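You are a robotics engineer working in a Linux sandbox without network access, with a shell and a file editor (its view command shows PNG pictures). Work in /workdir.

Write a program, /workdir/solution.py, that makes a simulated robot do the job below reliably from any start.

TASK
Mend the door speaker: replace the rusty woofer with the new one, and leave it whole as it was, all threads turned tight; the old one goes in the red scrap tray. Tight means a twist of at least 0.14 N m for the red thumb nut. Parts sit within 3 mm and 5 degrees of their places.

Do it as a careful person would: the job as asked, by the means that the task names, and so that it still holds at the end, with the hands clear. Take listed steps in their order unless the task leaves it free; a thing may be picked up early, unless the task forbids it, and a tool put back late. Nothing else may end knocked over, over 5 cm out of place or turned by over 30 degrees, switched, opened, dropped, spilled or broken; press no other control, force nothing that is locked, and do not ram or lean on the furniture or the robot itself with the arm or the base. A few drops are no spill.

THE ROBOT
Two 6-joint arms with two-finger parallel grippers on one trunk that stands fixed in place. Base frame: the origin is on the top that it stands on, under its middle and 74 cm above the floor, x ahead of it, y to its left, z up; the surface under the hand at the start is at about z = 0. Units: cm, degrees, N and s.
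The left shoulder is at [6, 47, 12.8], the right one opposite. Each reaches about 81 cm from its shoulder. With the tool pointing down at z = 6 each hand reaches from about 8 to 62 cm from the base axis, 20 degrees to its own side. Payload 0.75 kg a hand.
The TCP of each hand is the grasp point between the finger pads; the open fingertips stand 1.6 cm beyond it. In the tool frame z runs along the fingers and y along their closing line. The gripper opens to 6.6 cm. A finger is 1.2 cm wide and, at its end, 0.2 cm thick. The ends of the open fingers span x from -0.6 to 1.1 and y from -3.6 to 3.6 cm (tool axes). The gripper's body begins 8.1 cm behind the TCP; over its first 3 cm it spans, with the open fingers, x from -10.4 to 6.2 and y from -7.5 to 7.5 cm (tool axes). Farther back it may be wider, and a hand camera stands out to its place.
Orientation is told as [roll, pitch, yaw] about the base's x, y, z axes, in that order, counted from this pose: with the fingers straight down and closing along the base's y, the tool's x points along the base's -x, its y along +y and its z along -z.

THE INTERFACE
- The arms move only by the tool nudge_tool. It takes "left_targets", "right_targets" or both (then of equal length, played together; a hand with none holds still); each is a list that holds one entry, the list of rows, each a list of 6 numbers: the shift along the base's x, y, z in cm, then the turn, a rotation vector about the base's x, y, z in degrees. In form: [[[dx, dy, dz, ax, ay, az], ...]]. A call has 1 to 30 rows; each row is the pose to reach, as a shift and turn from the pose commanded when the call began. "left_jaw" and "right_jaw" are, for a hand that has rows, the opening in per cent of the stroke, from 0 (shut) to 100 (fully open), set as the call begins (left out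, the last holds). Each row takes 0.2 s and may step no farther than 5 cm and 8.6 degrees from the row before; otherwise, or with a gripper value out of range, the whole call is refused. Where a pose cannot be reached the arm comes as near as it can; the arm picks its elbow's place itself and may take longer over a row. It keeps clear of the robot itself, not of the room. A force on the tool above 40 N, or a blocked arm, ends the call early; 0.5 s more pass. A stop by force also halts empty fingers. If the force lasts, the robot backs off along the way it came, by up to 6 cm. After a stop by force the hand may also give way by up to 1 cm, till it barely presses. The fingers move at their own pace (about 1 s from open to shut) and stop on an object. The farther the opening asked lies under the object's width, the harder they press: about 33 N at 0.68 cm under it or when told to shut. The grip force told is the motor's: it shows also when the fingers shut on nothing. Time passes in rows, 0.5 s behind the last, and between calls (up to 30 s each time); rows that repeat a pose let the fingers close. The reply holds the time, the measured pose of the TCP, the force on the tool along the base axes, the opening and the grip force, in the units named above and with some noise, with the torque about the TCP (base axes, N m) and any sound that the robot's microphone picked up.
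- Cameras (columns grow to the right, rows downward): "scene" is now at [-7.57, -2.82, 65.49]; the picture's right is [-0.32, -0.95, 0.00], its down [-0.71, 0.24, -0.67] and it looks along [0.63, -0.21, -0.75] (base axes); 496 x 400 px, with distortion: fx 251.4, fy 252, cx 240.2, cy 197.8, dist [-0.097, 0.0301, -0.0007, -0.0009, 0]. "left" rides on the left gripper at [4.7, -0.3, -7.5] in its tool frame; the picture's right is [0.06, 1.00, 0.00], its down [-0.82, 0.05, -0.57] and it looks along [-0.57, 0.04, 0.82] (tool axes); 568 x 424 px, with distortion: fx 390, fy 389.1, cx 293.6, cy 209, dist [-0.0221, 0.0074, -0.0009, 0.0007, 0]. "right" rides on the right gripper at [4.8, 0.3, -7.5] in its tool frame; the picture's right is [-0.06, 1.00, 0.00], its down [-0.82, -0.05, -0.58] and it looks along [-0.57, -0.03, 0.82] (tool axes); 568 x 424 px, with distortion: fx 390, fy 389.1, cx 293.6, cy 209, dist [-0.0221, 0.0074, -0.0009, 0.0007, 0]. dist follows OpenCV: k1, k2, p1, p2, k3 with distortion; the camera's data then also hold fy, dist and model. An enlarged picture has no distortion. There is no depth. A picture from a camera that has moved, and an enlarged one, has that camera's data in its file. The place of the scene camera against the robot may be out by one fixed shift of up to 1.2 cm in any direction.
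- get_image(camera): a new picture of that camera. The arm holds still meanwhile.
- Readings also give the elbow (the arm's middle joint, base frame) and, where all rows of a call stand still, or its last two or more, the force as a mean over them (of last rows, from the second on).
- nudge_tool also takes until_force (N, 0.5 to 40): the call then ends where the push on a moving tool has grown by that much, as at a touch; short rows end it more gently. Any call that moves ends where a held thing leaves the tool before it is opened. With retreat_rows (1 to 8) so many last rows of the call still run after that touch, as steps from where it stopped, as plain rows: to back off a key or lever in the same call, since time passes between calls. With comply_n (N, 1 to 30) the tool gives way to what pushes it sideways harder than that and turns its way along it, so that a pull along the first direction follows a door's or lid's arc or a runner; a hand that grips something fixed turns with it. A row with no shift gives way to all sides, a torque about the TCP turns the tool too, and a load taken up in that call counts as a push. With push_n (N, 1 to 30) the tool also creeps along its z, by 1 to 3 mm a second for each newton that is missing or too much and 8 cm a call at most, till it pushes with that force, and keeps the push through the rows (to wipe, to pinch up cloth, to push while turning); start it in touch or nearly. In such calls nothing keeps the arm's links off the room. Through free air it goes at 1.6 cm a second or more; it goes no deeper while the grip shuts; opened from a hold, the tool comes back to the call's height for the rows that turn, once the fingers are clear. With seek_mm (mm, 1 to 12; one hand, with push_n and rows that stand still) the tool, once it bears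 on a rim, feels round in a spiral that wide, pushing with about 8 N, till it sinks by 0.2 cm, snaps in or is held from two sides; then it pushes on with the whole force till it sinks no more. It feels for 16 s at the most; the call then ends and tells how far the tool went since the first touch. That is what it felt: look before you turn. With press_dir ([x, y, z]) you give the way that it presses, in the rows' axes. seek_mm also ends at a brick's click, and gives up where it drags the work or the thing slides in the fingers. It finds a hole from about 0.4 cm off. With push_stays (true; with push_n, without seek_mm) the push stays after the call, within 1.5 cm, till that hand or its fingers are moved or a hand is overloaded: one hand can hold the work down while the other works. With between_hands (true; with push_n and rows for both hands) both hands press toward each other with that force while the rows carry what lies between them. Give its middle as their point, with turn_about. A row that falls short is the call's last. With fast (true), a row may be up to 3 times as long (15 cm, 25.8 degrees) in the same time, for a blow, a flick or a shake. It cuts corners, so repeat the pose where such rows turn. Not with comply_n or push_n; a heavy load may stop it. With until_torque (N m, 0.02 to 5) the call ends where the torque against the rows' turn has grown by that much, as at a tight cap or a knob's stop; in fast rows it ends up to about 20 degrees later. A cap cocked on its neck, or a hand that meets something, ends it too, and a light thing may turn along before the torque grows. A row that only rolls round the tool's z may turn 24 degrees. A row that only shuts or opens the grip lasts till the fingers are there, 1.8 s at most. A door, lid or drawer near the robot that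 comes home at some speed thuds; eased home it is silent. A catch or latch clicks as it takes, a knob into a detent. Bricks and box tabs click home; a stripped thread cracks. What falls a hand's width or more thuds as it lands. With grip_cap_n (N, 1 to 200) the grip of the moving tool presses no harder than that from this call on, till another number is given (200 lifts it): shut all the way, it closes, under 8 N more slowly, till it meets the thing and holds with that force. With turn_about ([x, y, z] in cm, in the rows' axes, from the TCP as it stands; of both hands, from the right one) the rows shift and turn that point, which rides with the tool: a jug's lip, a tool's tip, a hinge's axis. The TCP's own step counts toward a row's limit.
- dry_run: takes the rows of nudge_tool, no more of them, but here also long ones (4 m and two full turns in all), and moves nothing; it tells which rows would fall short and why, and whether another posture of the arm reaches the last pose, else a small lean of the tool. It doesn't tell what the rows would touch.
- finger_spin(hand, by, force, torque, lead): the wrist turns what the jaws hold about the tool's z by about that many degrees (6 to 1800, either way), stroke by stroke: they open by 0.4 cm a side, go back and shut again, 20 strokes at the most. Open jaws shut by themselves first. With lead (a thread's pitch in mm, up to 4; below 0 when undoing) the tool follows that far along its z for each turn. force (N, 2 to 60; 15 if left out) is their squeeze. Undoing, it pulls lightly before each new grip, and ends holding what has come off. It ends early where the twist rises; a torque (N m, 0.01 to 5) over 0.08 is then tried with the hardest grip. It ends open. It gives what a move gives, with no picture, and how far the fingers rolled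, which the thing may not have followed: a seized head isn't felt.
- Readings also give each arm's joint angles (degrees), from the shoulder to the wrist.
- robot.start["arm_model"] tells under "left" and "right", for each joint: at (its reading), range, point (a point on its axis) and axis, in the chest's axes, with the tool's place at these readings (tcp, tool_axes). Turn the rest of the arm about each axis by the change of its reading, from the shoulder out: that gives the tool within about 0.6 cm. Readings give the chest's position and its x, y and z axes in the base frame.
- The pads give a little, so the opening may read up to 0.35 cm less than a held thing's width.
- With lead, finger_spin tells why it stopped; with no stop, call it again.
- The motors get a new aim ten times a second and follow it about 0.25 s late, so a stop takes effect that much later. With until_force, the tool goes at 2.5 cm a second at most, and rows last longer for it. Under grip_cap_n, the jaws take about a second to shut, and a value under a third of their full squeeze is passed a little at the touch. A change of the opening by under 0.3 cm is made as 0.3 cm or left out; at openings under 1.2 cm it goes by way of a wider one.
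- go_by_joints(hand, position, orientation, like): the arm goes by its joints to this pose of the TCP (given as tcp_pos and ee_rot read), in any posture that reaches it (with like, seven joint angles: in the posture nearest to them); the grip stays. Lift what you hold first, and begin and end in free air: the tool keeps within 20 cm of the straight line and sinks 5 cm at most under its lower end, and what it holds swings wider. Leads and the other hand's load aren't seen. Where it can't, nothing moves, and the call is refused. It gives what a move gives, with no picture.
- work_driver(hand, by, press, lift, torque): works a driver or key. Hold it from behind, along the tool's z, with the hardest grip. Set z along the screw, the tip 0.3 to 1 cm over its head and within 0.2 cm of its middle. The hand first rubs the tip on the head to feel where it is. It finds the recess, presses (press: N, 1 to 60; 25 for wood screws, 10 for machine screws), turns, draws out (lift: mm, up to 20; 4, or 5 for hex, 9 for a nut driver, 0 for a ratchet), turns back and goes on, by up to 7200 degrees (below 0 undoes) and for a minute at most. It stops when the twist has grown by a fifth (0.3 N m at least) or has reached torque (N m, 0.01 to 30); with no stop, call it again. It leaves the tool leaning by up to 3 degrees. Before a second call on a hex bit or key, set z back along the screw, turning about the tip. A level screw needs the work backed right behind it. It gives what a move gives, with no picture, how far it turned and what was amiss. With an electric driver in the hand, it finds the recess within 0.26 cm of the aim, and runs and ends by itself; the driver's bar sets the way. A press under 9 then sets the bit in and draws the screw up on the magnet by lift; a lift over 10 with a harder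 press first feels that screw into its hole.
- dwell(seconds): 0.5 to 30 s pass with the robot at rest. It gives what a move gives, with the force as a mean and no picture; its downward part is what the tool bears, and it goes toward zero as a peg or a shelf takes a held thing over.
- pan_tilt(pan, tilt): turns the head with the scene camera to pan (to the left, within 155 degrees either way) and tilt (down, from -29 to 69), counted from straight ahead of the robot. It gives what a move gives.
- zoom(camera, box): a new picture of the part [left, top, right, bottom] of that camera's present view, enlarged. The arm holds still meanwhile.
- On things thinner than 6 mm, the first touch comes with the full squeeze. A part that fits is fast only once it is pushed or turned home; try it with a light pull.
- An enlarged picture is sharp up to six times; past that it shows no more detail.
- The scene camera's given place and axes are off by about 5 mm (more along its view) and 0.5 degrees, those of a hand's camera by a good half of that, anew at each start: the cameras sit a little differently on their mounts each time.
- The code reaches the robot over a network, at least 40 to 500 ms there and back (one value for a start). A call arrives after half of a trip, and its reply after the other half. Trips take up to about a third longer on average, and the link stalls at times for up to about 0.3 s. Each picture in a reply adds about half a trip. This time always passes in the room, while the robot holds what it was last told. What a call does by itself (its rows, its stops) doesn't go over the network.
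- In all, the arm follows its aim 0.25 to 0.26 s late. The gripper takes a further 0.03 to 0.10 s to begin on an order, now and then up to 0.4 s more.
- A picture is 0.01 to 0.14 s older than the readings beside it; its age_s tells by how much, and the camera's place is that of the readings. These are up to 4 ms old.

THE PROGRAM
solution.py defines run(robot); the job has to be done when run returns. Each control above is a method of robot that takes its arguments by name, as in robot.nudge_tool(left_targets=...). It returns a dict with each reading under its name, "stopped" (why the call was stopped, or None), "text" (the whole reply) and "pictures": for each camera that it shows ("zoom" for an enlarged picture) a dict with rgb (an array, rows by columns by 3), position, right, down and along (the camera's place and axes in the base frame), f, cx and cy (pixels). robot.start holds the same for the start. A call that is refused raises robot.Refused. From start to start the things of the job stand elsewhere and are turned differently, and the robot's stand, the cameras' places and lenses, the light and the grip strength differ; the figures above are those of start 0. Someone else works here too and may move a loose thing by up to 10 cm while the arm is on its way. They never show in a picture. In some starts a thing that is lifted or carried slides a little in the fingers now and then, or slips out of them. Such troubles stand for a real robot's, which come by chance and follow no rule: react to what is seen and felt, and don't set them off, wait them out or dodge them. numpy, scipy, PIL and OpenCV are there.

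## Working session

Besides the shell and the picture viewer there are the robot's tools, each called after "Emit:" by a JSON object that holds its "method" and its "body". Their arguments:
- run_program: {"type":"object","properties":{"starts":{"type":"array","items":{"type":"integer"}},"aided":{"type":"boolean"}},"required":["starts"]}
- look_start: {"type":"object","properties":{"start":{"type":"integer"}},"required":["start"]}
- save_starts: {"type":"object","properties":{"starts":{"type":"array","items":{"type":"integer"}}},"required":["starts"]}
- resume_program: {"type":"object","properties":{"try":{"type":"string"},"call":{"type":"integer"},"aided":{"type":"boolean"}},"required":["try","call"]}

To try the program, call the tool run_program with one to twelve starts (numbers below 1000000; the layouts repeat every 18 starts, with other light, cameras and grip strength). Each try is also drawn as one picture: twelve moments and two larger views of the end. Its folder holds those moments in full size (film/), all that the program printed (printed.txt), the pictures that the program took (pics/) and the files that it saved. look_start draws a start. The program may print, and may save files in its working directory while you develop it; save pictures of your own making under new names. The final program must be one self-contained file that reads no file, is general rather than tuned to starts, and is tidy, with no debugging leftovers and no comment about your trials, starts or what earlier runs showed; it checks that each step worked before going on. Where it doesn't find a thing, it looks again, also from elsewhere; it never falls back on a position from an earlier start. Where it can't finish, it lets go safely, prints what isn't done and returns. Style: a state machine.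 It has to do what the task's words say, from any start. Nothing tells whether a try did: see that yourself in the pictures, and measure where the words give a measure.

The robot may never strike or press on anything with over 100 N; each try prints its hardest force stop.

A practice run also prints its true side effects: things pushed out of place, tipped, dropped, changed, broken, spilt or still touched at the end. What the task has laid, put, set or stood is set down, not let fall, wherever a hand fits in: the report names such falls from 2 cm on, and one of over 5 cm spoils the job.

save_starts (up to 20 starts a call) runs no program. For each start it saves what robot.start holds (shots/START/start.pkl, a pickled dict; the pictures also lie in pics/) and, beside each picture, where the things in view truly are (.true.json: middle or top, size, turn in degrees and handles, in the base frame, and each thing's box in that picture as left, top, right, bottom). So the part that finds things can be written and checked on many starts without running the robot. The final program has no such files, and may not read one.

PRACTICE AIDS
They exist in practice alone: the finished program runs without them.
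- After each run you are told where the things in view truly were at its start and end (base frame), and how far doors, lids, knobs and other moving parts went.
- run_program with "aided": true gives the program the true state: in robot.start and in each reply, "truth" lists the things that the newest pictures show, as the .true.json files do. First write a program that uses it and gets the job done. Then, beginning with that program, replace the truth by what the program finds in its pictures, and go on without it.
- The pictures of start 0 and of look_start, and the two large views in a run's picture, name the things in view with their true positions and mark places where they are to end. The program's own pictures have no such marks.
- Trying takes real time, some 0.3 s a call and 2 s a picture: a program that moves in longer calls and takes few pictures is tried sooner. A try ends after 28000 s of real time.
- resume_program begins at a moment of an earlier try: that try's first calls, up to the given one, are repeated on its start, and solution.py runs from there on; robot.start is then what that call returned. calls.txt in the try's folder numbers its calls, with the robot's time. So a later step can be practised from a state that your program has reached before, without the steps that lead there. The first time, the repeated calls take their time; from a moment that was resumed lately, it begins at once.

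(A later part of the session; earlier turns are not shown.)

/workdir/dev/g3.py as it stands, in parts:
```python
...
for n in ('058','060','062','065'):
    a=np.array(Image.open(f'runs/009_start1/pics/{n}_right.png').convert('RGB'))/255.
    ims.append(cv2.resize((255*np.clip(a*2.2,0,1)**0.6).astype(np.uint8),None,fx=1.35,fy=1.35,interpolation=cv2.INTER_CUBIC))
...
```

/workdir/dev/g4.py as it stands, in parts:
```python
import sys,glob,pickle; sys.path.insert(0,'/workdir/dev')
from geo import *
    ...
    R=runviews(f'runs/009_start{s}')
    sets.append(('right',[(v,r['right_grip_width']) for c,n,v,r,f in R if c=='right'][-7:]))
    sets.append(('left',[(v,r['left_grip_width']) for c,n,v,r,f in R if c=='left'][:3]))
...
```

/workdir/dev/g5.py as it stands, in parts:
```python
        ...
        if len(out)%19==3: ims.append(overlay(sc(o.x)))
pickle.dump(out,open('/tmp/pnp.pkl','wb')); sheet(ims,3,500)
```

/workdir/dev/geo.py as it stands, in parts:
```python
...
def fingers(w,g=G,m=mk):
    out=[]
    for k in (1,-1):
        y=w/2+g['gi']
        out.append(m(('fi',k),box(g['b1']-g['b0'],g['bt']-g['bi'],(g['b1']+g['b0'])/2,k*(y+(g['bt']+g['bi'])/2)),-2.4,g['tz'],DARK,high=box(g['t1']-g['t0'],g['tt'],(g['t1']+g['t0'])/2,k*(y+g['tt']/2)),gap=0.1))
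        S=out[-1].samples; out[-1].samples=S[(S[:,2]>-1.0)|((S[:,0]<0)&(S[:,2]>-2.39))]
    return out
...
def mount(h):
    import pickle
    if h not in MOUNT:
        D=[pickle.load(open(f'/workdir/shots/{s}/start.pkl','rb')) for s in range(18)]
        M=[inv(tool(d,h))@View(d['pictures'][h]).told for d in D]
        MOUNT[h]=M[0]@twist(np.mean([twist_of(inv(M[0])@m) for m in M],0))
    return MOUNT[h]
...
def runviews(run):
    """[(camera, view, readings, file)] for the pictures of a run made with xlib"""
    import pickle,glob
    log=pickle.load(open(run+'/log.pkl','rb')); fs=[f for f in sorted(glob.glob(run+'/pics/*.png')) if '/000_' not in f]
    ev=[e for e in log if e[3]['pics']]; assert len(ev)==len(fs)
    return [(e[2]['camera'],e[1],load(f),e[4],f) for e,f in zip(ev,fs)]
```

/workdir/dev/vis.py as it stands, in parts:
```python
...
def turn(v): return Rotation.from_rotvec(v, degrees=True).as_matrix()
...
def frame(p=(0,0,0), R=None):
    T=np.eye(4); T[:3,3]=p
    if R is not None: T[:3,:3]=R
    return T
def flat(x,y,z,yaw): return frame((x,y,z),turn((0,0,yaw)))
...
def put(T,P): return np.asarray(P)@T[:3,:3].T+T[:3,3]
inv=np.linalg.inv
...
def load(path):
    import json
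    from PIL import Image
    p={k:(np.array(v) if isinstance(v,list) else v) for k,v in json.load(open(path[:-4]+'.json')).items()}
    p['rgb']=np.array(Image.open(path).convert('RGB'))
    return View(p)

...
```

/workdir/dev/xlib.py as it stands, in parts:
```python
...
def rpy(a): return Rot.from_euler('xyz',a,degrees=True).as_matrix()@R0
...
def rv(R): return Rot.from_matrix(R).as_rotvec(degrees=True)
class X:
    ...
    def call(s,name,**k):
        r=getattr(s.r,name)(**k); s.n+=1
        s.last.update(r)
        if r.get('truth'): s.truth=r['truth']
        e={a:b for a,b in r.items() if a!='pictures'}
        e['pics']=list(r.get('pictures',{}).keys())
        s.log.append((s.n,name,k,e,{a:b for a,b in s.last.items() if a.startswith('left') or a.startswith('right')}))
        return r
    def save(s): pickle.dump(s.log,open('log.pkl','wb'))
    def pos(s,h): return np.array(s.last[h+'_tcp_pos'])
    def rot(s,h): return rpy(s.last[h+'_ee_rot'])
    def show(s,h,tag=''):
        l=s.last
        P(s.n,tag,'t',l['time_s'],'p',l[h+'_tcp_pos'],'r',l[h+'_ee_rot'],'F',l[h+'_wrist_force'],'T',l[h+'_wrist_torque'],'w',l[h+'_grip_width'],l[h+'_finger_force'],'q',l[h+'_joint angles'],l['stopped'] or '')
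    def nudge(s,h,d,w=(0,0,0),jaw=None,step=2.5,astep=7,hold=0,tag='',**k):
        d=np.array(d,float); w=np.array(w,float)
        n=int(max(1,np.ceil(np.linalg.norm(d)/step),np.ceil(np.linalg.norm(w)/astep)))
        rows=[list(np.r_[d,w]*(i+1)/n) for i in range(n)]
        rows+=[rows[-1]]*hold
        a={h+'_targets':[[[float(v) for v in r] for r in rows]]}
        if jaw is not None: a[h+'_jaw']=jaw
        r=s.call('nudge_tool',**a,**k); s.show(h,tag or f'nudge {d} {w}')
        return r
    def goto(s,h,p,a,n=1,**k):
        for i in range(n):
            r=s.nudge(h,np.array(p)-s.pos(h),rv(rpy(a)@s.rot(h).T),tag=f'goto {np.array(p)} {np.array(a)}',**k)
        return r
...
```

View /tmp/m.png

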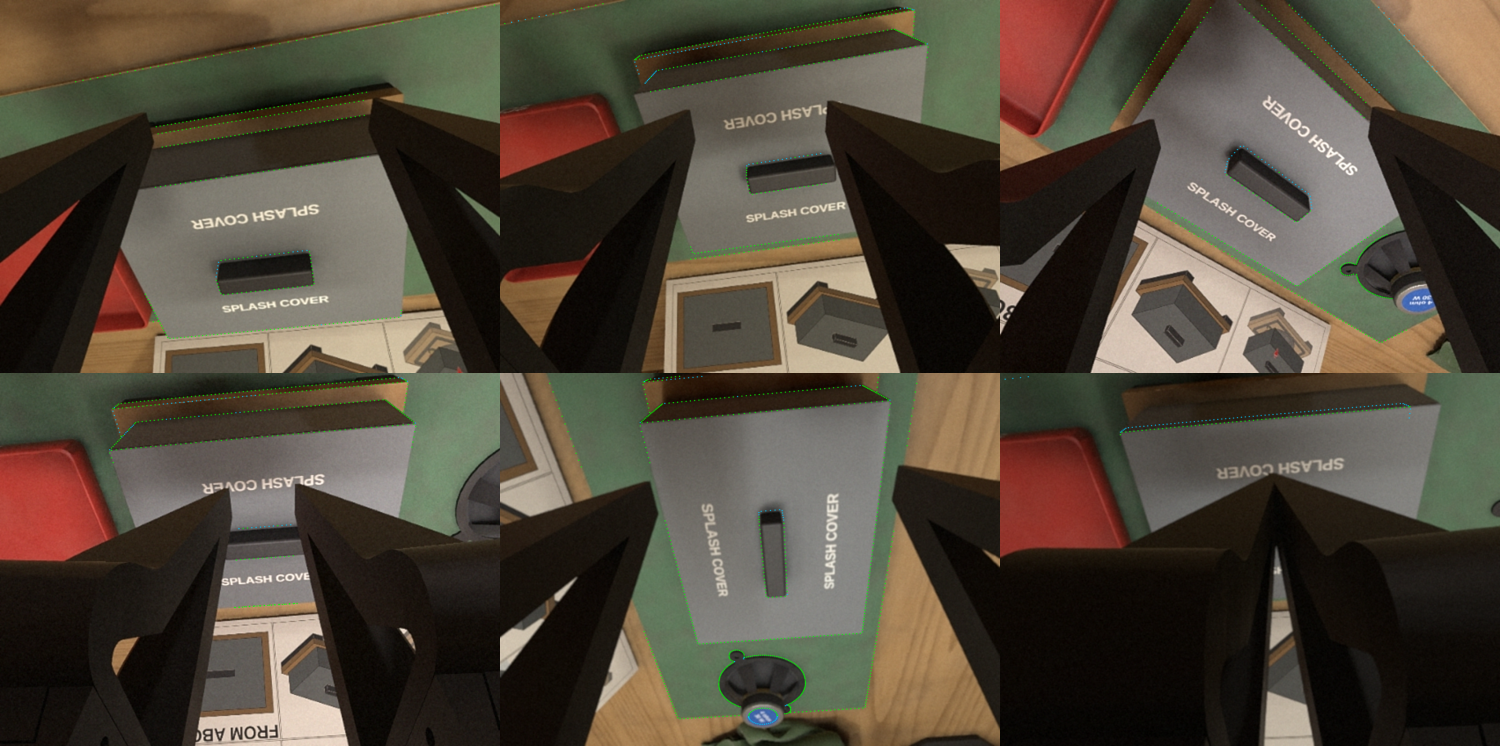

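```bash
cd /workdir; cat > dev/g6.py <<'EOF'
import sys,glob,pickle,json,time; sys.path.insert(0,'/workdir/dev')
from geo import *
np.set_printoptions(precision=2,suppress=True,linewidth=170)
out=pickle.load(open('/tmp/pnp.pkl','rb'))
def chain(m,q):
    T=frame((0,0,12.8)); ax=[];pt=[]
    for j in (0,1,3,4,5,6):
        a=np.array(m['axis'][j]); p=np.array(m['point'][j]); ax.append(T[:3,:3]@a); pt.append(put(T,p))
        R=turn(a*(q[j]-m['at'][j])); T=T@frame(p-R@p,R)
    return np.array(ax),np.array(pt),put(T,m['tcp'])
for s in (0,1,7):
  st=pickle.load(open(f'runs/009_start{s}/start.pkl','rb'))
  for h in ('right','left'):
    D=[o for o in out if o[0]==s and o[1]==h and o[6]>0.7 and o[2][h+'_grip_width']>1]
    for mode in ('off','off+sag','off+sag+mount'):
        A=[];b=[];W=[]
        for _,_,r,Tr,x,cov,sh,M,f in D:
            ax,pt,tcp=chain(st['arm_model'][h],r[h+'_joint angles']); p=Tr[:3,3]
            J=np.vstack([np.cross(ax,p-pt).T*np.pi/180,ax.T])
            com=(pt[4]+p)/2; g=np.array([0,0,-1.])
            tau=np.array([ax[j]@(np.cross(com-pt[j],g)+(0.6*np.cross(pt[3]-pt[j],g) if j<3 else 0)) for j in range(6)])/np.array([50,50,40,10,10,10])
            cols=[J]; pri=[3]*6
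            cols.append(np.eye(6)[:,:3]); pri+=[0.1,0.1,0.1]
            if 'sag' in mode: cols.append((J*tau)[:,1:5]); pri+=[3]*4
            if 'mount' in mode:
                R=Tr[:3,:3]; cols.append(np.block([[R,0*R],[0*R,R]])); pri+=[.3]*6
            A.append(np.hstack(cols)); b.append(x); W.append(np.linalg.inv(cov+np.diag([.03,.03,.03,.1,.1,.1])**2))
        H=sum(a.T@w@a for a,w in zip(A,W))+np.diag(np.array(pri,float)**-2); th=np.linalg.solve(H,sum(a.T@w@y for a,w,y in zip(A,W,b)))
        res=np.array([y-a@th for a,y in zip(A,b)])
        print(s,h,mode,len(D),'rms',res.std(0),'th',th)
    if s==1 and h=='right': print(res)
EOF
python3 dev/g6.py
```

```text
0 right off 24 rms [0.1  0.1  0.08 0.23 0.37 0.11] th [-1.34  0.22 -1.09  2.8   3.58  4.76  0.69 -0.06  0.07]
0 right off+sag 24 rms [0.1  0.11 0.08 0.24 0.36 0.11] th [-1.36  0.67 -1.    2.81  3.61  4.75  0.65 -0.1   0.09 -0.28 -0.23  0.36 -0.02]
0 right off+sag+mount 24 rms [0.09 0.1  0.08 0.19 0.36 0.1 ] th [-1.68  0.76 -0.69  2.76  3.27  4.3   0.36  0.    0.13 -0.3  -0.36  0.16  0.01 -0.08 -0.13 -0.11 -0.23  0.11  0.07]
0 left off 10 rms [0.06 0.05 0.09 0.33 0.15 0.13] th [-0.93 -0.46  0.19  2.37  0.61 -3.6   0.12  0.    0.02]
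0 left off+sag 10 rms [0.06 0.06 0.09 0.32 0.15 0.14] th [-1.   -0.39 -0.56  2.35  0.66 -3.7   0.06 -0.01  0.04  0.    0.63 -0.36 -0.2 ]
0 left off+sag+mount 10 rms [0.06 0.04 0.08 0.27 0.16 0.14] th [-1.   -0.3  -0.98  2.34  0.81 -3.64  0.03  0.02  0.   -0.01  0.83 -0.39 -0.41 -0.05  0.01 -0.01  0.    0.09  0.04]
1 right off 23 rms [0.05 0.05 0.05 0.11 0.19 0.04] th [ 0.45  0.25 -0.1  -1.51 -0.82  1.97 -0.26  0.18  0.12]
1 right off+sag 23 rms [0.04 0.05 0.05 0.11 0.19 0.04] th [ 0.46 -0.03  0.34 -1.51 -0.82  1.98 -0.23  0.22  0.11  0.18 -0.34  0.17 -0.17]
1 right off+sag+mount 23 rms [0.04 0.03 0.05 0.1  0.18 0.04] th [ 0.8   0.15  0.06 -1.55 -1.03  2.29 -0.13  0.02  0.05  0.11 -0.01 -0.1  -0.22 -0.07  0.06 -0.16 -0.05  0.06  0.02]
[[-0.07  0.07 -0.02 -0.2  -0.21 -0.02]
 [ 0.01  0.    0.04 -0.12  0.15 -0.04]
 [-0.04  0.04 -0.01 -0.06 -0.11 -0.08]
 [ 0.01  0.03  0.04 -0.04  0.01  0.  ]
 [ 0.03  0.03  0.04 -0.06  0.06 -0.01]
 [ 0.01  0.    0.14 -0.06  0.01  0.08]
 [-0.01  0.04  0.04 -0.06 -0.11  0.06]
 [ 0.04  0.1   0.02 -0.34  0.04  0.04]
 [-0.03 -0.03  0.08 -0.03 -0.15 -0.  ]
 [-0.09 -0.   -0.01 -0.03 -0.17  0.03]
 [ 0.06  0.06 -0.06 -0.3  -0.05 -0.05]
 [-0.04 -0.03  0.01 -0.02 -0.23  0.02]
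 [ 0.01 -0.    0.03  0.05 -0.22 -0.02]
 [ 0.05 -0.01 -0.   -0.05  0.39  0.01]
 [-0.05 -0.    0.06 -0.05  0.5  -0.09]
 [-0.01  0.01 -0.01 -0.05 -0.05 -0.01]
 [ 0.05  0.03 -0.08 -0.2   0.1  -0.07]
 [-0.05 -0.01 -0.02  0.09 -0.23 -0.02]
 [ 0.01  0.05 -0.04 -0.11 -0.1  -0.02]
 [ 0.   -0.   -0.03 -0.03 -0.03 -0.01]
 [ 0.01  0.05 -0.04 -0.16 -0.03 -0.02]
 [-0.    0.02 -0.03 -0.12 -0.01 -0.05]
 [-0.    0.03 -0.01 -0.1  -0.02 -0.05]]
1 left off 9 rms [0.11 0.08 0.13 0.41 0.23 0.27] th [-0.58 -0.98  1.21  2.4  -2.93  0.42 -0.47 -0.07  0.07]
1 left off+sag 9 rms [0.1  0.08 0.12 0.42 0.24 0.25] th [-0.2  -1.68  1.88  2.4  -2.9   0.87 -0.2  -0.02  0.02  0.36 -0.46  1.83 -0.29]
1 left off+sag+mount 9 rms [0.1  0.06 0.12 0.42 0.24 0.25] th [-0.16 -1.57  1.8   2.28 -2.75  0.93 -0.18  0.02 -0.03  0.33 -0.56  1.2  -0.17 -0.03 -0.06 -0.    0.08 -0.03 -0.01]
7 right off 22 rms [0.08 0.06 0.08 0.24 0.24 0.11] th [ 0.03  0.14 -0.69 -1.41  1.58  1.31  0.2   0.2   0.06]
7 right off+sag 22 rms [0.08 0.07 0.08 0.23 0.24 0.11] th [ 0.01  0.65 -0.6  -1.4   1.55  1.3   0.15  0.14  0.11 -0.28 -0.22  0.21  0.52]
7 right off+sag+mount 22 rms [0.04 0.06 0.08 0.14 0.22 0.1 ] th [ 0.02  0.48 -0.21 -1.49  1.15  1.23  0.06  0.12  0.06 -0.2  -0.26 -0.12  0.16 -0.1  -0.05 -0.2  -0.2   0.22  0.02]
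7 left off 10 rms [0.04 0.04 0.1  0.25 0.15 0.1 ] th [-0.76 -0.45  0.4   2.32 -0.47 -3.31 -0.07  0.02  0.12]
7 left off+sag 10 rms [0.04 0.03 0.09 0.26 0.14 0.1 ] th [-0.73 -0.88 -0.03  2.33 -0.43 -3.27 -0.03  0.01  0.09  0.26  0.45  0.18 -0.15]
7 left off+sag+mount 10 rms [0.05 0.03 0.09 0.24 0.14 0.09] th [-0.71 -0.71 -0.28  2.27 -0.26 -3.21 -0.06  0.04  0.02  0.23  0.49 -0.15 -0.44 -0.03 -0.01 -0.07  0.03 -0.05  0.03]
```

```bash
cd /workdir
cat >> dev/xlib.py <<'EOF'
def chain(m,q):
    R=np.eye(3); t=np.array([0,0,12.8]); ax=[];pt=[]
    for j in (0,1,3,4,5,6):
        a=np.array(m['axis'][j]); p=np.array(m['point'][j]); ax.append(R@a); pt.append(R@p+t)
        Q=Rot.from_rotvec(a*(q[j]-m['at'][j]),degrees=True).as_matrix(); t=t+R@(p-Q@p); R=R@Q
    return np.array(ax),np.array(pt)
def jac(m,q,p):
    ax,pt=chain(m,q); return np.vstack([np.cross(ax,p-pt).T*np.pi/180,ax.T])
EOF
cat > dev/e7.py <<'EOF'
def run(robot):
    x=X(robot); h='right'
    try:
        x.goto(h,[33.8,-19,20],[0,0,90])
        for i in range(6): x.call('dwell',seconds=0.5); x.show(h,'dwell')
        J=jac(robot.start['arm_model'][h],x.last[h+'_joint angles'],x.pos(h)); Ji=np.linalg.inv(J)
        p0,R0_=x.pos(h),x.rot(h); c=np.zeros(6)
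        def rep(tag):
            q=Ji@np.r_[x.pos(h)-p0,rv(x.rot(h)@R0_.T)]
            tau=J.T@np.r_[np.array(x.last[h+'_wrist_force'])/100*180/np.pi,x.last[h+'_wrist_torque']]
            print(tag,c[0].round(2),c[3].round(2),q,tau,file=open('q.txt','a'))
        for s,n in ((1,8),(-1,12),(1,10)):
            for i in range(n):
                d=s*np.array([.15,.15,-.15,.3,.3,.3]); c+=d; e=J@d
                x.nudge(h,e[:3],e[3:]); rep('step')
            for i in range(2): x.call('dwell',seconds=1.0); rep('dwell')
        for k in (-12,12,-6,6,-3,3):
            d=k*np.array([.15,.15,-.15,.3,.3,.3]); c+=d; e=J@d
            x.nudge(h,e[:3],e[3:]); rep('big')
            x.call('dwell',seconds=1.0); rep('dwell')
    finally: x.save()
EOF
cat dev/xlib.py dev/e7.py > solution.py
```

```text
(no output)
```

Emit:
{"method": "run_program", "body": {"starts": [0]}}

```text
start 0: the program ran to its end; ended at 58 s after 55 calls; force stops 0; side effects: none; picture: runs/010_start0/film.png
truly, at the start (base frame, cm): new woofer middle [35.9, 11.7, 3.6], turned -9.0 degrees; grey splash cover middle [33.8, -14.8, 8.1], turned -90.0 degrees; scrap top [37.8, -39.1, 1.6], turned -90.0 degrees; green work shorts middle [33.2, 33.1, 3.4], its own corners (two of the hem, then the upper outer ends) [[32.2, 28.5, 0.1], [45.1, 29.4, 0.1], [45.0, 39.8, 0.5], [30.2, 42.4, 0.2]], the middle of its top edge [40.8, 35.1, 0.1], 18% lying open; red scrap tray middle [37.8, -39.1, 2.6], turned -90.0 degrees; speaker baffle middle [33.8, -14.8, 3.5], turned -90.0 degrees; green work board middle [35.8, -14.8, 0.6], turned -90.0 degrees
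truly, at the end (base frame, cm): new woofer middle [35.9, 11.7, 3.6], turned -9.0 degrees; grey splash cover middle [33.8, -14.8, 8.1], turned -90.0 degrees; scrap top [37.8, -39.1, 1.6], turned -90.0 degrees; speaker baffle middle [33.8, -14.8, 3.5], turned -90.0 degrees; green work board middle [35.8, -14.8, 0.6], turned -90.0 degrees; green work shorts middle [33.2, 33.1, 3.4], its own corners (two of the hem, then the upper outer ends) [[32.2, 28.5, 0.1], [45.1, 29.4, 0.1], [45.0, 39.8, 0.5], [30.2, 42.4, 0.2]], the middle of its top edge [40.8, 35.1, 0.1], 18% lying open; red scrap tray middle [37.8, -39.1, 2.6], turned -90.0 degrees; speaker leaflet middle [63.2, -11.2, 13.3], turned -90.0 degrees
```

```bash
cd /workdir; head -7 runs/010*/out.txt | cut -c1-130; cat runs/010*/q.txt
```

```text
1 goto [ 33.8 -19.   20. ] [ 0  0 90] t 3.2 p [33.51, -19.33, 20.42] r [0.5, -0.1, 89.5] F [-1.7, -2.5, 2.2] T [-0.13, 0.14, 0.0] 
2 dwell t 4.3 p [33.49, -19.26, 20.29] r [0.7, 0.0, 89.9] F [-3.4, -3.1, 0.9] T [-0.16, 0.02, 0.0] w 6.6 0.1 q [45.0, 6.4, 0.0, 86
3 dwell t 5.4 p [33.49, -19.26, 20.28] r [0.7, 0.0, 89.9] F [-1.9, -2.4, 1.7] T [-0.15, 0.07, 0.02] w 6.6 0.0 q [45.0, 6.4, 0.0, 8
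4 dwell t 6.5 p [33.5, -19.25, 20.27] r [0.7, 0.0, 89.9] F [-2.8, -3.2, 0.4] T [-0.14, 0.05, -0.02] w 6.6 0.0 q [45.0, 6.4, 0.0, 8
5 dwell t 7.6 p [33.5, -19.25, 20.26] r [0.7, 0.0, 89.9] F [-3.4, -4.2, 0.8] T [-0.13, 0.05, -0.02] w 6.6 0.0 q [45.0, 6.4, 0.0, 8
6 dwell t 8.7 p [33.5, -19.24, 20.25] r [0.7, 0.0, 89.9] F [-2.9, -1.6, 0.7] T [-0.12, 0.04, -0.01] w 6.6 0.0 q [45.0, 6.5, 0.0, 8
7 dwell t 9.8 p [33.5, -19.24, 20.24] r [0.7, 0.0, 89.9] F [-2.5, -2.9, 0.4] T [-0.12, 0.04, -0.01] w 6.6 0.1 q [45.0, 6.5, 0.0, 8
step 0.15 0.3 [-0.03  0.11 -0.02  0.5  -0.02  0.04] [ 0.17 -0.34  1.28  0.01  0.94  0.01]
step 0.3 0.6 [ 0.19  0.29 -0.05  0.57  0.04  0.15] [-0.17  0.32  2.03 -0.18  1.2  -0.04]
step 0.45 0.9 [0.21 0.47 0.02 1.07 0.13 0.55] [-0.28  0.81  3.36 -0.27  1.78 -0.01]
step 0.6 1.2 [ 0.49  0.54 -0.06  1.14  0.22  0.73] [-0.04  0.18  1.21 -0.1   0.54 -0.04]
step 0.75 1.5 [ 0.63  0.73 -0.29  1.44  0.95  1.26] [-0.04  0.81  3.79 -0.13  2.09 -0.02]
step 0.9 1.8 [ 0.64  0.84 -0.37  1.87  1.2   1.34] [-0.06  0.72  3.01 -0.16  1.57 -0.01]
step 1.05 2.1 [ 0.83  0.99 -0.52  2.3   1.48  1.7 ] [ 0.21  1.06  3.55  0.06  1.76 -0.  ]
step 1.2 2.4 [ 1.05  1.08 -0.55  2.37  1.48  1.92] [-0.35  0.65  2.49 -0.3   1.37 -0.02]
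dwell 1.2 2.4 [ 1.06  1.09 -0.57  2.37  1.48  1.93] [-0.22 -0.13  1.38 -0.18  1.05 -0.02]
dwell 1.2 2.4 [ 1.03  1.16 -0.63  2.45  1.55  1.9 ] [-0.42  0.08  1.25 -0.29  0.85 -0.01]
step 1.05 2.1 [ 1.01  1.16 -0.63  2.45  1.55  1.88] [ 0.26 -0.22  1.26  0.09  1.02  0.03]
step 0.9 1.8 [ 0.95  1.21 -0.68  2.16  1.55  1.94] [-0.15  0.11  2.68  0.    1.82  0.03]
step 0.75 1.5 [ 0.76  1.19 -0.62  1.79  1.03  1.27] [ 0.22 -0.6  -0.39  0.17  0.3   0.  ]
step 0.6 1.2 [ 0.52  1.19 -0.64  1.72  0.99  0.93] [0.17 0.22 1.09 0.11 0.7  0.03]
step 0.45 0.9 [ 0.37  1.2  -0.4   1.36  0.54  0.8 ] [ 0.27 -0.82 -2.14  0.21 -0.88  0.  ]
step 0.3 0.6 [ 0.32  1.26 -0.47  0.93  0.55  0.38] [ 0.15 -0.42 -1.25  0.18 -0.47  0.04]
step 0.15 0.3 [ 0.13  1.12 -0.24  0.78 -0.11  0.28] [ 0.29 -0.71 -2.34  0.23 -1.12  0.03]
step -0.0 -0.0 [-0.04  1.12 -0.08  0.36 -0.26  0.14] [-0.   -0.74 -1.72  0.11 -0.74  0.02]
step -0.15 -0.3 [-0.29  1.18 -0.07  0.14 -0.4  -0.5 ] [ 0.25 -0.49 -1.7   0.22 -0.77  0.04]
step -0.3 -0.6 [-0.55  1.15  0.02 -0.   -0.74 -0.65] [ 0.1  -0.08 -1.94  0.16 -1.13  0.08]
step -0.45 -0.9 [-0.52  1.17  0.09 -0.65 -1.04 -1.09] [-0.2  -0.6  -2.82  0.   -1.5   0.05]
step -0.6 -1.2 [-0.62  1.1   0.28 -0.72 -1.09 -1.29] [-0.09 -0.15 -2.8   0.06 -1.76  0.02]
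dwell -0.6 -1.2 [-0.7   1.08  0.4  -0.65 -1.12 -1.28] [ 0.11 -0.15 -2.39  0.13 -1.44  0.01]
dwell -0.6 -1.2 [-0.71  1.04  0.47 -0.65 -1.15 -1.29] [ 0.33 -0.38 -2.38  0.24 -1.31  0.01]
step -0.45 -0.9 [-0.66  1.02  0.49 -0.72 -1.22 -1.33] [-0.27 -0.35 -2.71 -0.08 -1.53 -0.02]
step -0.3 -0.6 [-0.52  1.02  0.49 -0.58 -1.23 -1.2 ] [ 0.12 -0.13 -0.97 -0.02 -0.77 -0.04]
step -0.15 -0.3 [-0.5   0.98  0.58 -0.08 -1.19 -0.9 ] [ 0.12  0.67  0.63 -0.02 -0.16 -0.01]
step -0.0 -0.0 [-0.31  1.01  0.44  0.21 -0.67 -0.73] [-0.17  0.75  1.74 -0.24  0.61 -0.04]
step 0.15 0.3 [-0.11  1.02  0.26  0.43 -0.15 -0.13] [-0.39  1.31  2.91 -0.32  1.17 -0.04]
step 0.3 0.6 [ 0.07  0.98  0.23  0.43 -0.09  0.15] [-0.18  0.12  0.7  -0.14  0.37 -0.01]
step 0.45 0.9 [0.3  1.01 0.19 0.79 0.12 0.66] [-0.44  0.76  2.11 -0.33  0.88 -0.02]
step 0.6 1.2 [0.41 1.   0.18 1.22 0.29 0.75] [-0.18  0.59  1.73 -0.16  0.71 -0.  ]
step 0.75 1.5 [0.6  1.04 0.11 1.58 0.38 1.31] [-0.33  0.28  0.89 -0.25  0.27 -0.  ]
step 0.9 1.8 [ 0.82  1.06 -0.07  1.66  0.89  1.54] [-0.28  0.88  2.97 -0.24  1.42 -0.01]
dwell 0.9 1.8 [ 0.86  1.1  -0.19  1.8   0.97  1.57] [-0.28  0.47  2.2  -0.21  1.22  0.04]
dwell 0.9 1.8 [ 0.84  1.09 -0.22  1.87  0.94  1.54] [ 0.11  0.44  1.9  -0.03  1.05  0.01]
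big -0.9 -1.8 [-0.91  1.01  0.56 -1.29 -1.99 -1.96] [ 0.17 -0.17 -2.72  0.15 -1.69  0.01]
dwell -0.9 -1.8 [-0.99  0.98  0.62 -1.22 -2.08 -2.15] [ 0.45  0.03 -2.29  0.32 -1.45  0.  ]
big 0.9 1.8 [ 0.83  1.05 -0.25  1.87  1.15  1.53] [-0.17  0.89  3.02 -0.18  1.49 -0.03]
dwell 0.9 1.8 [ 0.88  1.09 -0.39  1.87  1.25  1.68] [-0.03  0.96  2.96 -0.1   1.38 -0.04]
big 0.0 0.0 [ 0.11  1.   -0.25  0.43  0.24 -0.  ] [-0.03  0.06  0.35  0.04  0.45  0.03]
dwell 0.0 0.0 [-0.06  0.98 -0.28  0.35  0.22 -0.17] [ 0.17  0.28 -0.25  0.16 -0.13  0.08]
big 0.9 1.8 [ 0.64  1.06 -0.35  1.66  1.17  1.46] [ 0.06  0.58  2.8  -0.06  1.48  0.04]
dwell 0.9 1.8 [ 0.74  1.07 -0.42  1.66  1.23  1.56] [-0.07  0.53  2.52 -0.11  1.36 -0.03]
big 0.45 0.9 [ 0.47  1.06 -0.41  1.29  0.9   0.81] [-0.02 -0.27  0.4   0.07  0.67  0.02]
dwell 0.45 0.9 [ 0.43  1.08 -0.45  1.29  0.9   0.77] [0.03 0.14 0.86 0.11 0.76 0.03]
big 0.9 1.8 [ 0.54  1.09 -0.49  1.8   1.28  1.35] [-0.55  0.53  2.61 -0.36  1.42 -0.02]
dwell 0.9 1.8 [ 0.56  1.09 -0.51  1.8   1.3   1.37] [ 0.2   0.21  2.05 -0.    1.15 -0.05]
```

```bash
cd /workdir; cat > dev/g7.py <<'EOF'
import sys,pickle; sys.path.insert(0,'/workdir/dev')
from xlib import *
import matplotlib; matplotlib.use('Agg'); import matplotlib.pyplot as plt
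st=pickle.load(open('shots/0/start.pkl','rb'))
def series(run,h,st):
    log=pickle.load(open(run+'/log.pkl','rb'))
    pc=np.array(st[h+'_tcp_pos']); Rc=rpy(st[h+'_ee_rot']); out=[]
    for n,name,k,e,l in log:
        if name not in('nudge_tool','dwell'): continue
        if h+'_targets' in k:
            r=np.array(k[h+'_targets'][0][-1]); pc=pc+r[:3]; Rc=Rot.from_rotvec(r[3:],degrees=True).as_matrix()@Rc
        elif name=='nudge_tool': continue
        p=np.array(l[h+'_tcp_pos']); R=rpy(l[h+'_ee_rot']); J=jac(st['arm_model'][h],l[h+'_joint angles'],p)
        lag=np.linalg.solve(J,np.r_[pc-p,rv(Rc@R.T)])
        tau=-J.T@np.r_[np.array(l[h+'_wrist_force'])/100*180/np.pi,l[h+'_wrist_torque']]
        out.append(np.r_[lag,tau,name=='dwell'])
    return np.array(out)
fig,ax=plt.subplots(2,3,figsize=(15,9))
for run,s,h in (('runs/010_start0',0,'right'),('runs/009_start0',0,'right'),('runs/009_start1',1,'right'),('runs/009_start7',7,'right'),('runs/009_start7',7,'left')):
    D=series(run,h,pickle.load(open(f'shots/{s}/start.pkl','rb')))
    for j in range(6): ax.flat[j].plot(D[:,j],D[:,6+j],'.',label=run[5:]+h); ax.flat[j].grid(True)
ax.flat[0].legend(); plt.tight_layout(); plt.savefig('/tmp/m.png',dpi=90)
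EOF
python3 dev/g7.py 2>&1 | tail -3
```

```text
    import matplotlib; matplotlib.use('Agg'); import matplotlib.pyplot as plt
    ^^^^^^^^^^^^^^^^^
ModuleNotFoundError: No module named 'matplotlib'
```

```bash
cd /workdir; ls -la . dev runs; cat dev/xlib.py
```

```text
.:
total 40
drwxr-xr-x  7 agent agent 4096 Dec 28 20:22 .
drwxr-xr-x 22 root  root  4096 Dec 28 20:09 ..
drwxr-xr-x  2 agent agent 4096 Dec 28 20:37 dev
drwxr-xr-x  2 agent agent 4096 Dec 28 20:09 pics
drwxr-xr-x 13 agent agent 4096 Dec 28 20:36 runs
drwxr-xr-x 20 agent agent 4096 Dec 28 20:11 shots
-rw-r--r--  1 agent agent 4138 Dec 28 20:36 solution.py
drwxr-xr-x  3 agent agent 4096 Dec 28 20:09 start0

dev:
total 88
drwxr-xr-x 2 agent agent 4096 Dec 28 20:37 .
drwxr-xr-x 7 agent agent 4096 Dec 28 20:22 ..
-rw-r--r-- 1 agent agent 1376 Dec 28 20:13 e1.py
-rw-r--r-- 1 agent agent  622 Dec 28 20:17 e2.py
-rw-r--r-- 1 agent agent  813 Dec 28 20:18 e3.py
-rw-r--r-- 1 agent agent  974 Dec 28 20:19 e4.py
-rw-r--r-- 1 agent agent  412 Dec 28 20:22 e5.py
-rw-r--r-- 1 agent agent 1767 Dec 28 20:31 e6.py
-rw-r--r-- 1 agent agent 1061 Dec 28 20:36 e7.py
-rw-r--r-- 1 agent agent  476 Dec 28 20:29 g1.py
-rw-r--r-- 1 agent agent 3057 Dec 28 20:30 g2.py
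-rw-r--r-- 1 agent agent  727 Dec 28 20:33 g3.py
-rw-r--r-- 1 agent agent 2370 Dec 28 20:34 g4.py
-rw-r--r-- 1 agent agent 1412 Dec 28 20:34 g5.py
-rw-r--r-- 1 agent agent 1812 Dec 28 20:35 g6.py
-rw-r--r-- 1 agent agent 1373 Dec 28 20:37 g7.py
-rw-r--r-- 1 agent agent 3543 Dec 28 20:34 geo.py
-rwxr-xr-x 1 agent agent  976 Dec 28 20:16 mont.py
-rw-r--r-- 1 agent agent 8633 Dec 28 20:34 vis.py
-rw-r--r-- 1 agent agent 3077 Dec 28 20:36 xlib.py

runs:
total 52
drwxr-xr-x 13 agent agent 4096 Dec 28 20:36 .
drwxr-xr-x  7 agent agent 4096 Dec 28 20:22 ..
drwxr-xr-x  4 agent agent 4096 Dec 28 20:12 002_start0
drwxr-xr-x  4 agent agent 4096 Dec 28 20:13 003_start0
drwxr-xr-x  4 agent agent 4096 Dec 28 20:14 004_start0
drwxr-xr-x  4 agent agent 4096 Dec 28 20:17 005_start0
drwxr-xr-x  4 agent agent 4096 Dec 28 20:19 006_start0
drwxr-xr-x  4 agent agent 4096 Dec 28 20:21 007_start0
drwxr-xr-x  4 agent agent 4096 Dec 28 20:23 008_start0
drwxr-xr-x  4 agent agent 4096 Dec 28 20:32 009_start0
drwxr-xr-x  4 agent agent 4096 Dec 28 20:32 009_start1
drwxr-xr-x  4 agent agent 4096 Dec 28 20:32 009_start7
drwxr-xr-x  4 agent agent 4096 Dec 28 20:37 010_start0
import numpy as np, pickle, cv2
from scipy.spatial.transform import Rotation as Rot
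np.set_printoptions(precision=2, suppress=True, linewidth=200)
R0=np.diag([-1.,1.,-1.])
def rpy(a): return Rot.from_euler('xyz',a,degrees=True).as_matrix()@R0
def torpy(R): return Rot.from_matrix(R@R0).as_euler('xyz',degrees=True)
def rv(R): return Rot.from_matrix(R).as_rotvec(degrees=True)
class X:
    def __init__(s,robot):
        s.r=robot; s.last=dict(robot.start); s.log=[]; s.n=0
        s.truth=robot.start.get('truth')
    def call(s,name,**k):
        r=getattr(s.r,name)(**k); s.n+=1
        s.last.update(r)
        if r.get('truth'): s.truth=r['truth']
        e={a:b for a,b in r.items() if a!='pictures'}
        e['pics']=list(r.get('pictures',{}).keys())
        s.log.append((s.n,name,k,e,{a:b for a,b in s.last.items() if a.startswith('left') or a.startswith('right')}))
        return r
    def save(s): pickle.dump(s.log,open('log.pkl','wb'))
    def pos(s,h): return np.array(s.last[h+'_tcp_pos'])
    def rot(s,h): return rpy(s.last[h+'_ee_rot'])
    def show(s,h,tag=''):
        l=s.last
        P(s.n,tag,'t',l['time_s'],'p',l[h+'_tcp_pos'],'r',l[h+'_ee_rot'],'F',l[h+'_wrist_force'],'T',l[h+'_wrist_torque'],'w',l[h+'_grip_width'],l[h+'_finger_force'],'q',l[h+'_joint angles'],l['stopped'] or '')
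    def nudge(s,h,d,w=(0,0,0),jaw=None,step=2.5,astep=7,hold=0,tag='',**k):
        d=np.array(d,float); w=np.array(w,float)
        n=int(max(1,np.ceil(np.linalg.norm(d)/step),np.ceil(np.linalg.norm(w)/astep)))
        rows=[list(np.r_[d,w]*(i+1)/n) for i in range(n)]
        rows+=[rows[-1]]*hold
        a={h+'_targets':[[[float(v) for v in r] for r in rows]]}
        if jaw is not None: a[h+'_jaw']=jaw
        r=s.call('nudge_tool',**a,**k); s.show(h,tag or f'nudge {d} {w}')
        return r
    def goto(s,h,p,a,n=1,**k):
        for i in range(n):
            r=s.nudge(h,np.array(p)-s.pos(h),rv(rpy(a)@s.rot(h).T),tag=f'goto {np.array(p)} {np.array(a)}',**k)
        return r
    def thing(s,n):
        return [t for t in s.truth if n in t['name']][0]
    def zoom_at(s,cam,P,half):
        p=s.call('get_image',camera=cam)['pictures'][cam]
        d=np.array(P)-p['position']; z=d@p['along']
        u=p['cx']+p['f']*(d@p['right'])/z; v=p['cy']+p['f']*(d@p['down'])/z
        H,W=p['rgb'].shape[:2]
        hw=half*p['f']/z; hh=hw*H/W
        u=np.clip(u,hw,W-hw); v=np.clip(v,hh,H-hh)
        return s.call('zoom',camera=cam,box=[int(u-hw),int(v-hh),int(u+hw),int(v+hh)])
def lean(yaw,axis,deg): return torpy(Rot.from_rotvec(np.array(axis,float)*deg,degrees=True).as_matrix()@rpy([0,0,yaw]))
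def P(*a): print(*a,file=open('out.txt','a'))
def chain(m,q):
    R=np.eye(3); t=np.array([0,0,12.8]); ax=[];pt=[]
    for j in (0,1,3,4,5,6):
        a=np.array(m['axis'][j]); p=np.array(m['point'][j]); ax.append(R@a); pt.append(R@p+t)
        Q=Rot.from_rotvec(a*(q[j]-m['at'][j]),degrees=True).as_matrix(); t=t+R@(p-Q@p); R=R@Q
    return np.array(ax),np.array(pt)
def jac(m,q,p):
    ax,pt=chain(m,q); return np.vstack([np.cross(ax,p-pt).T*np.pi/180,ax.T])
```

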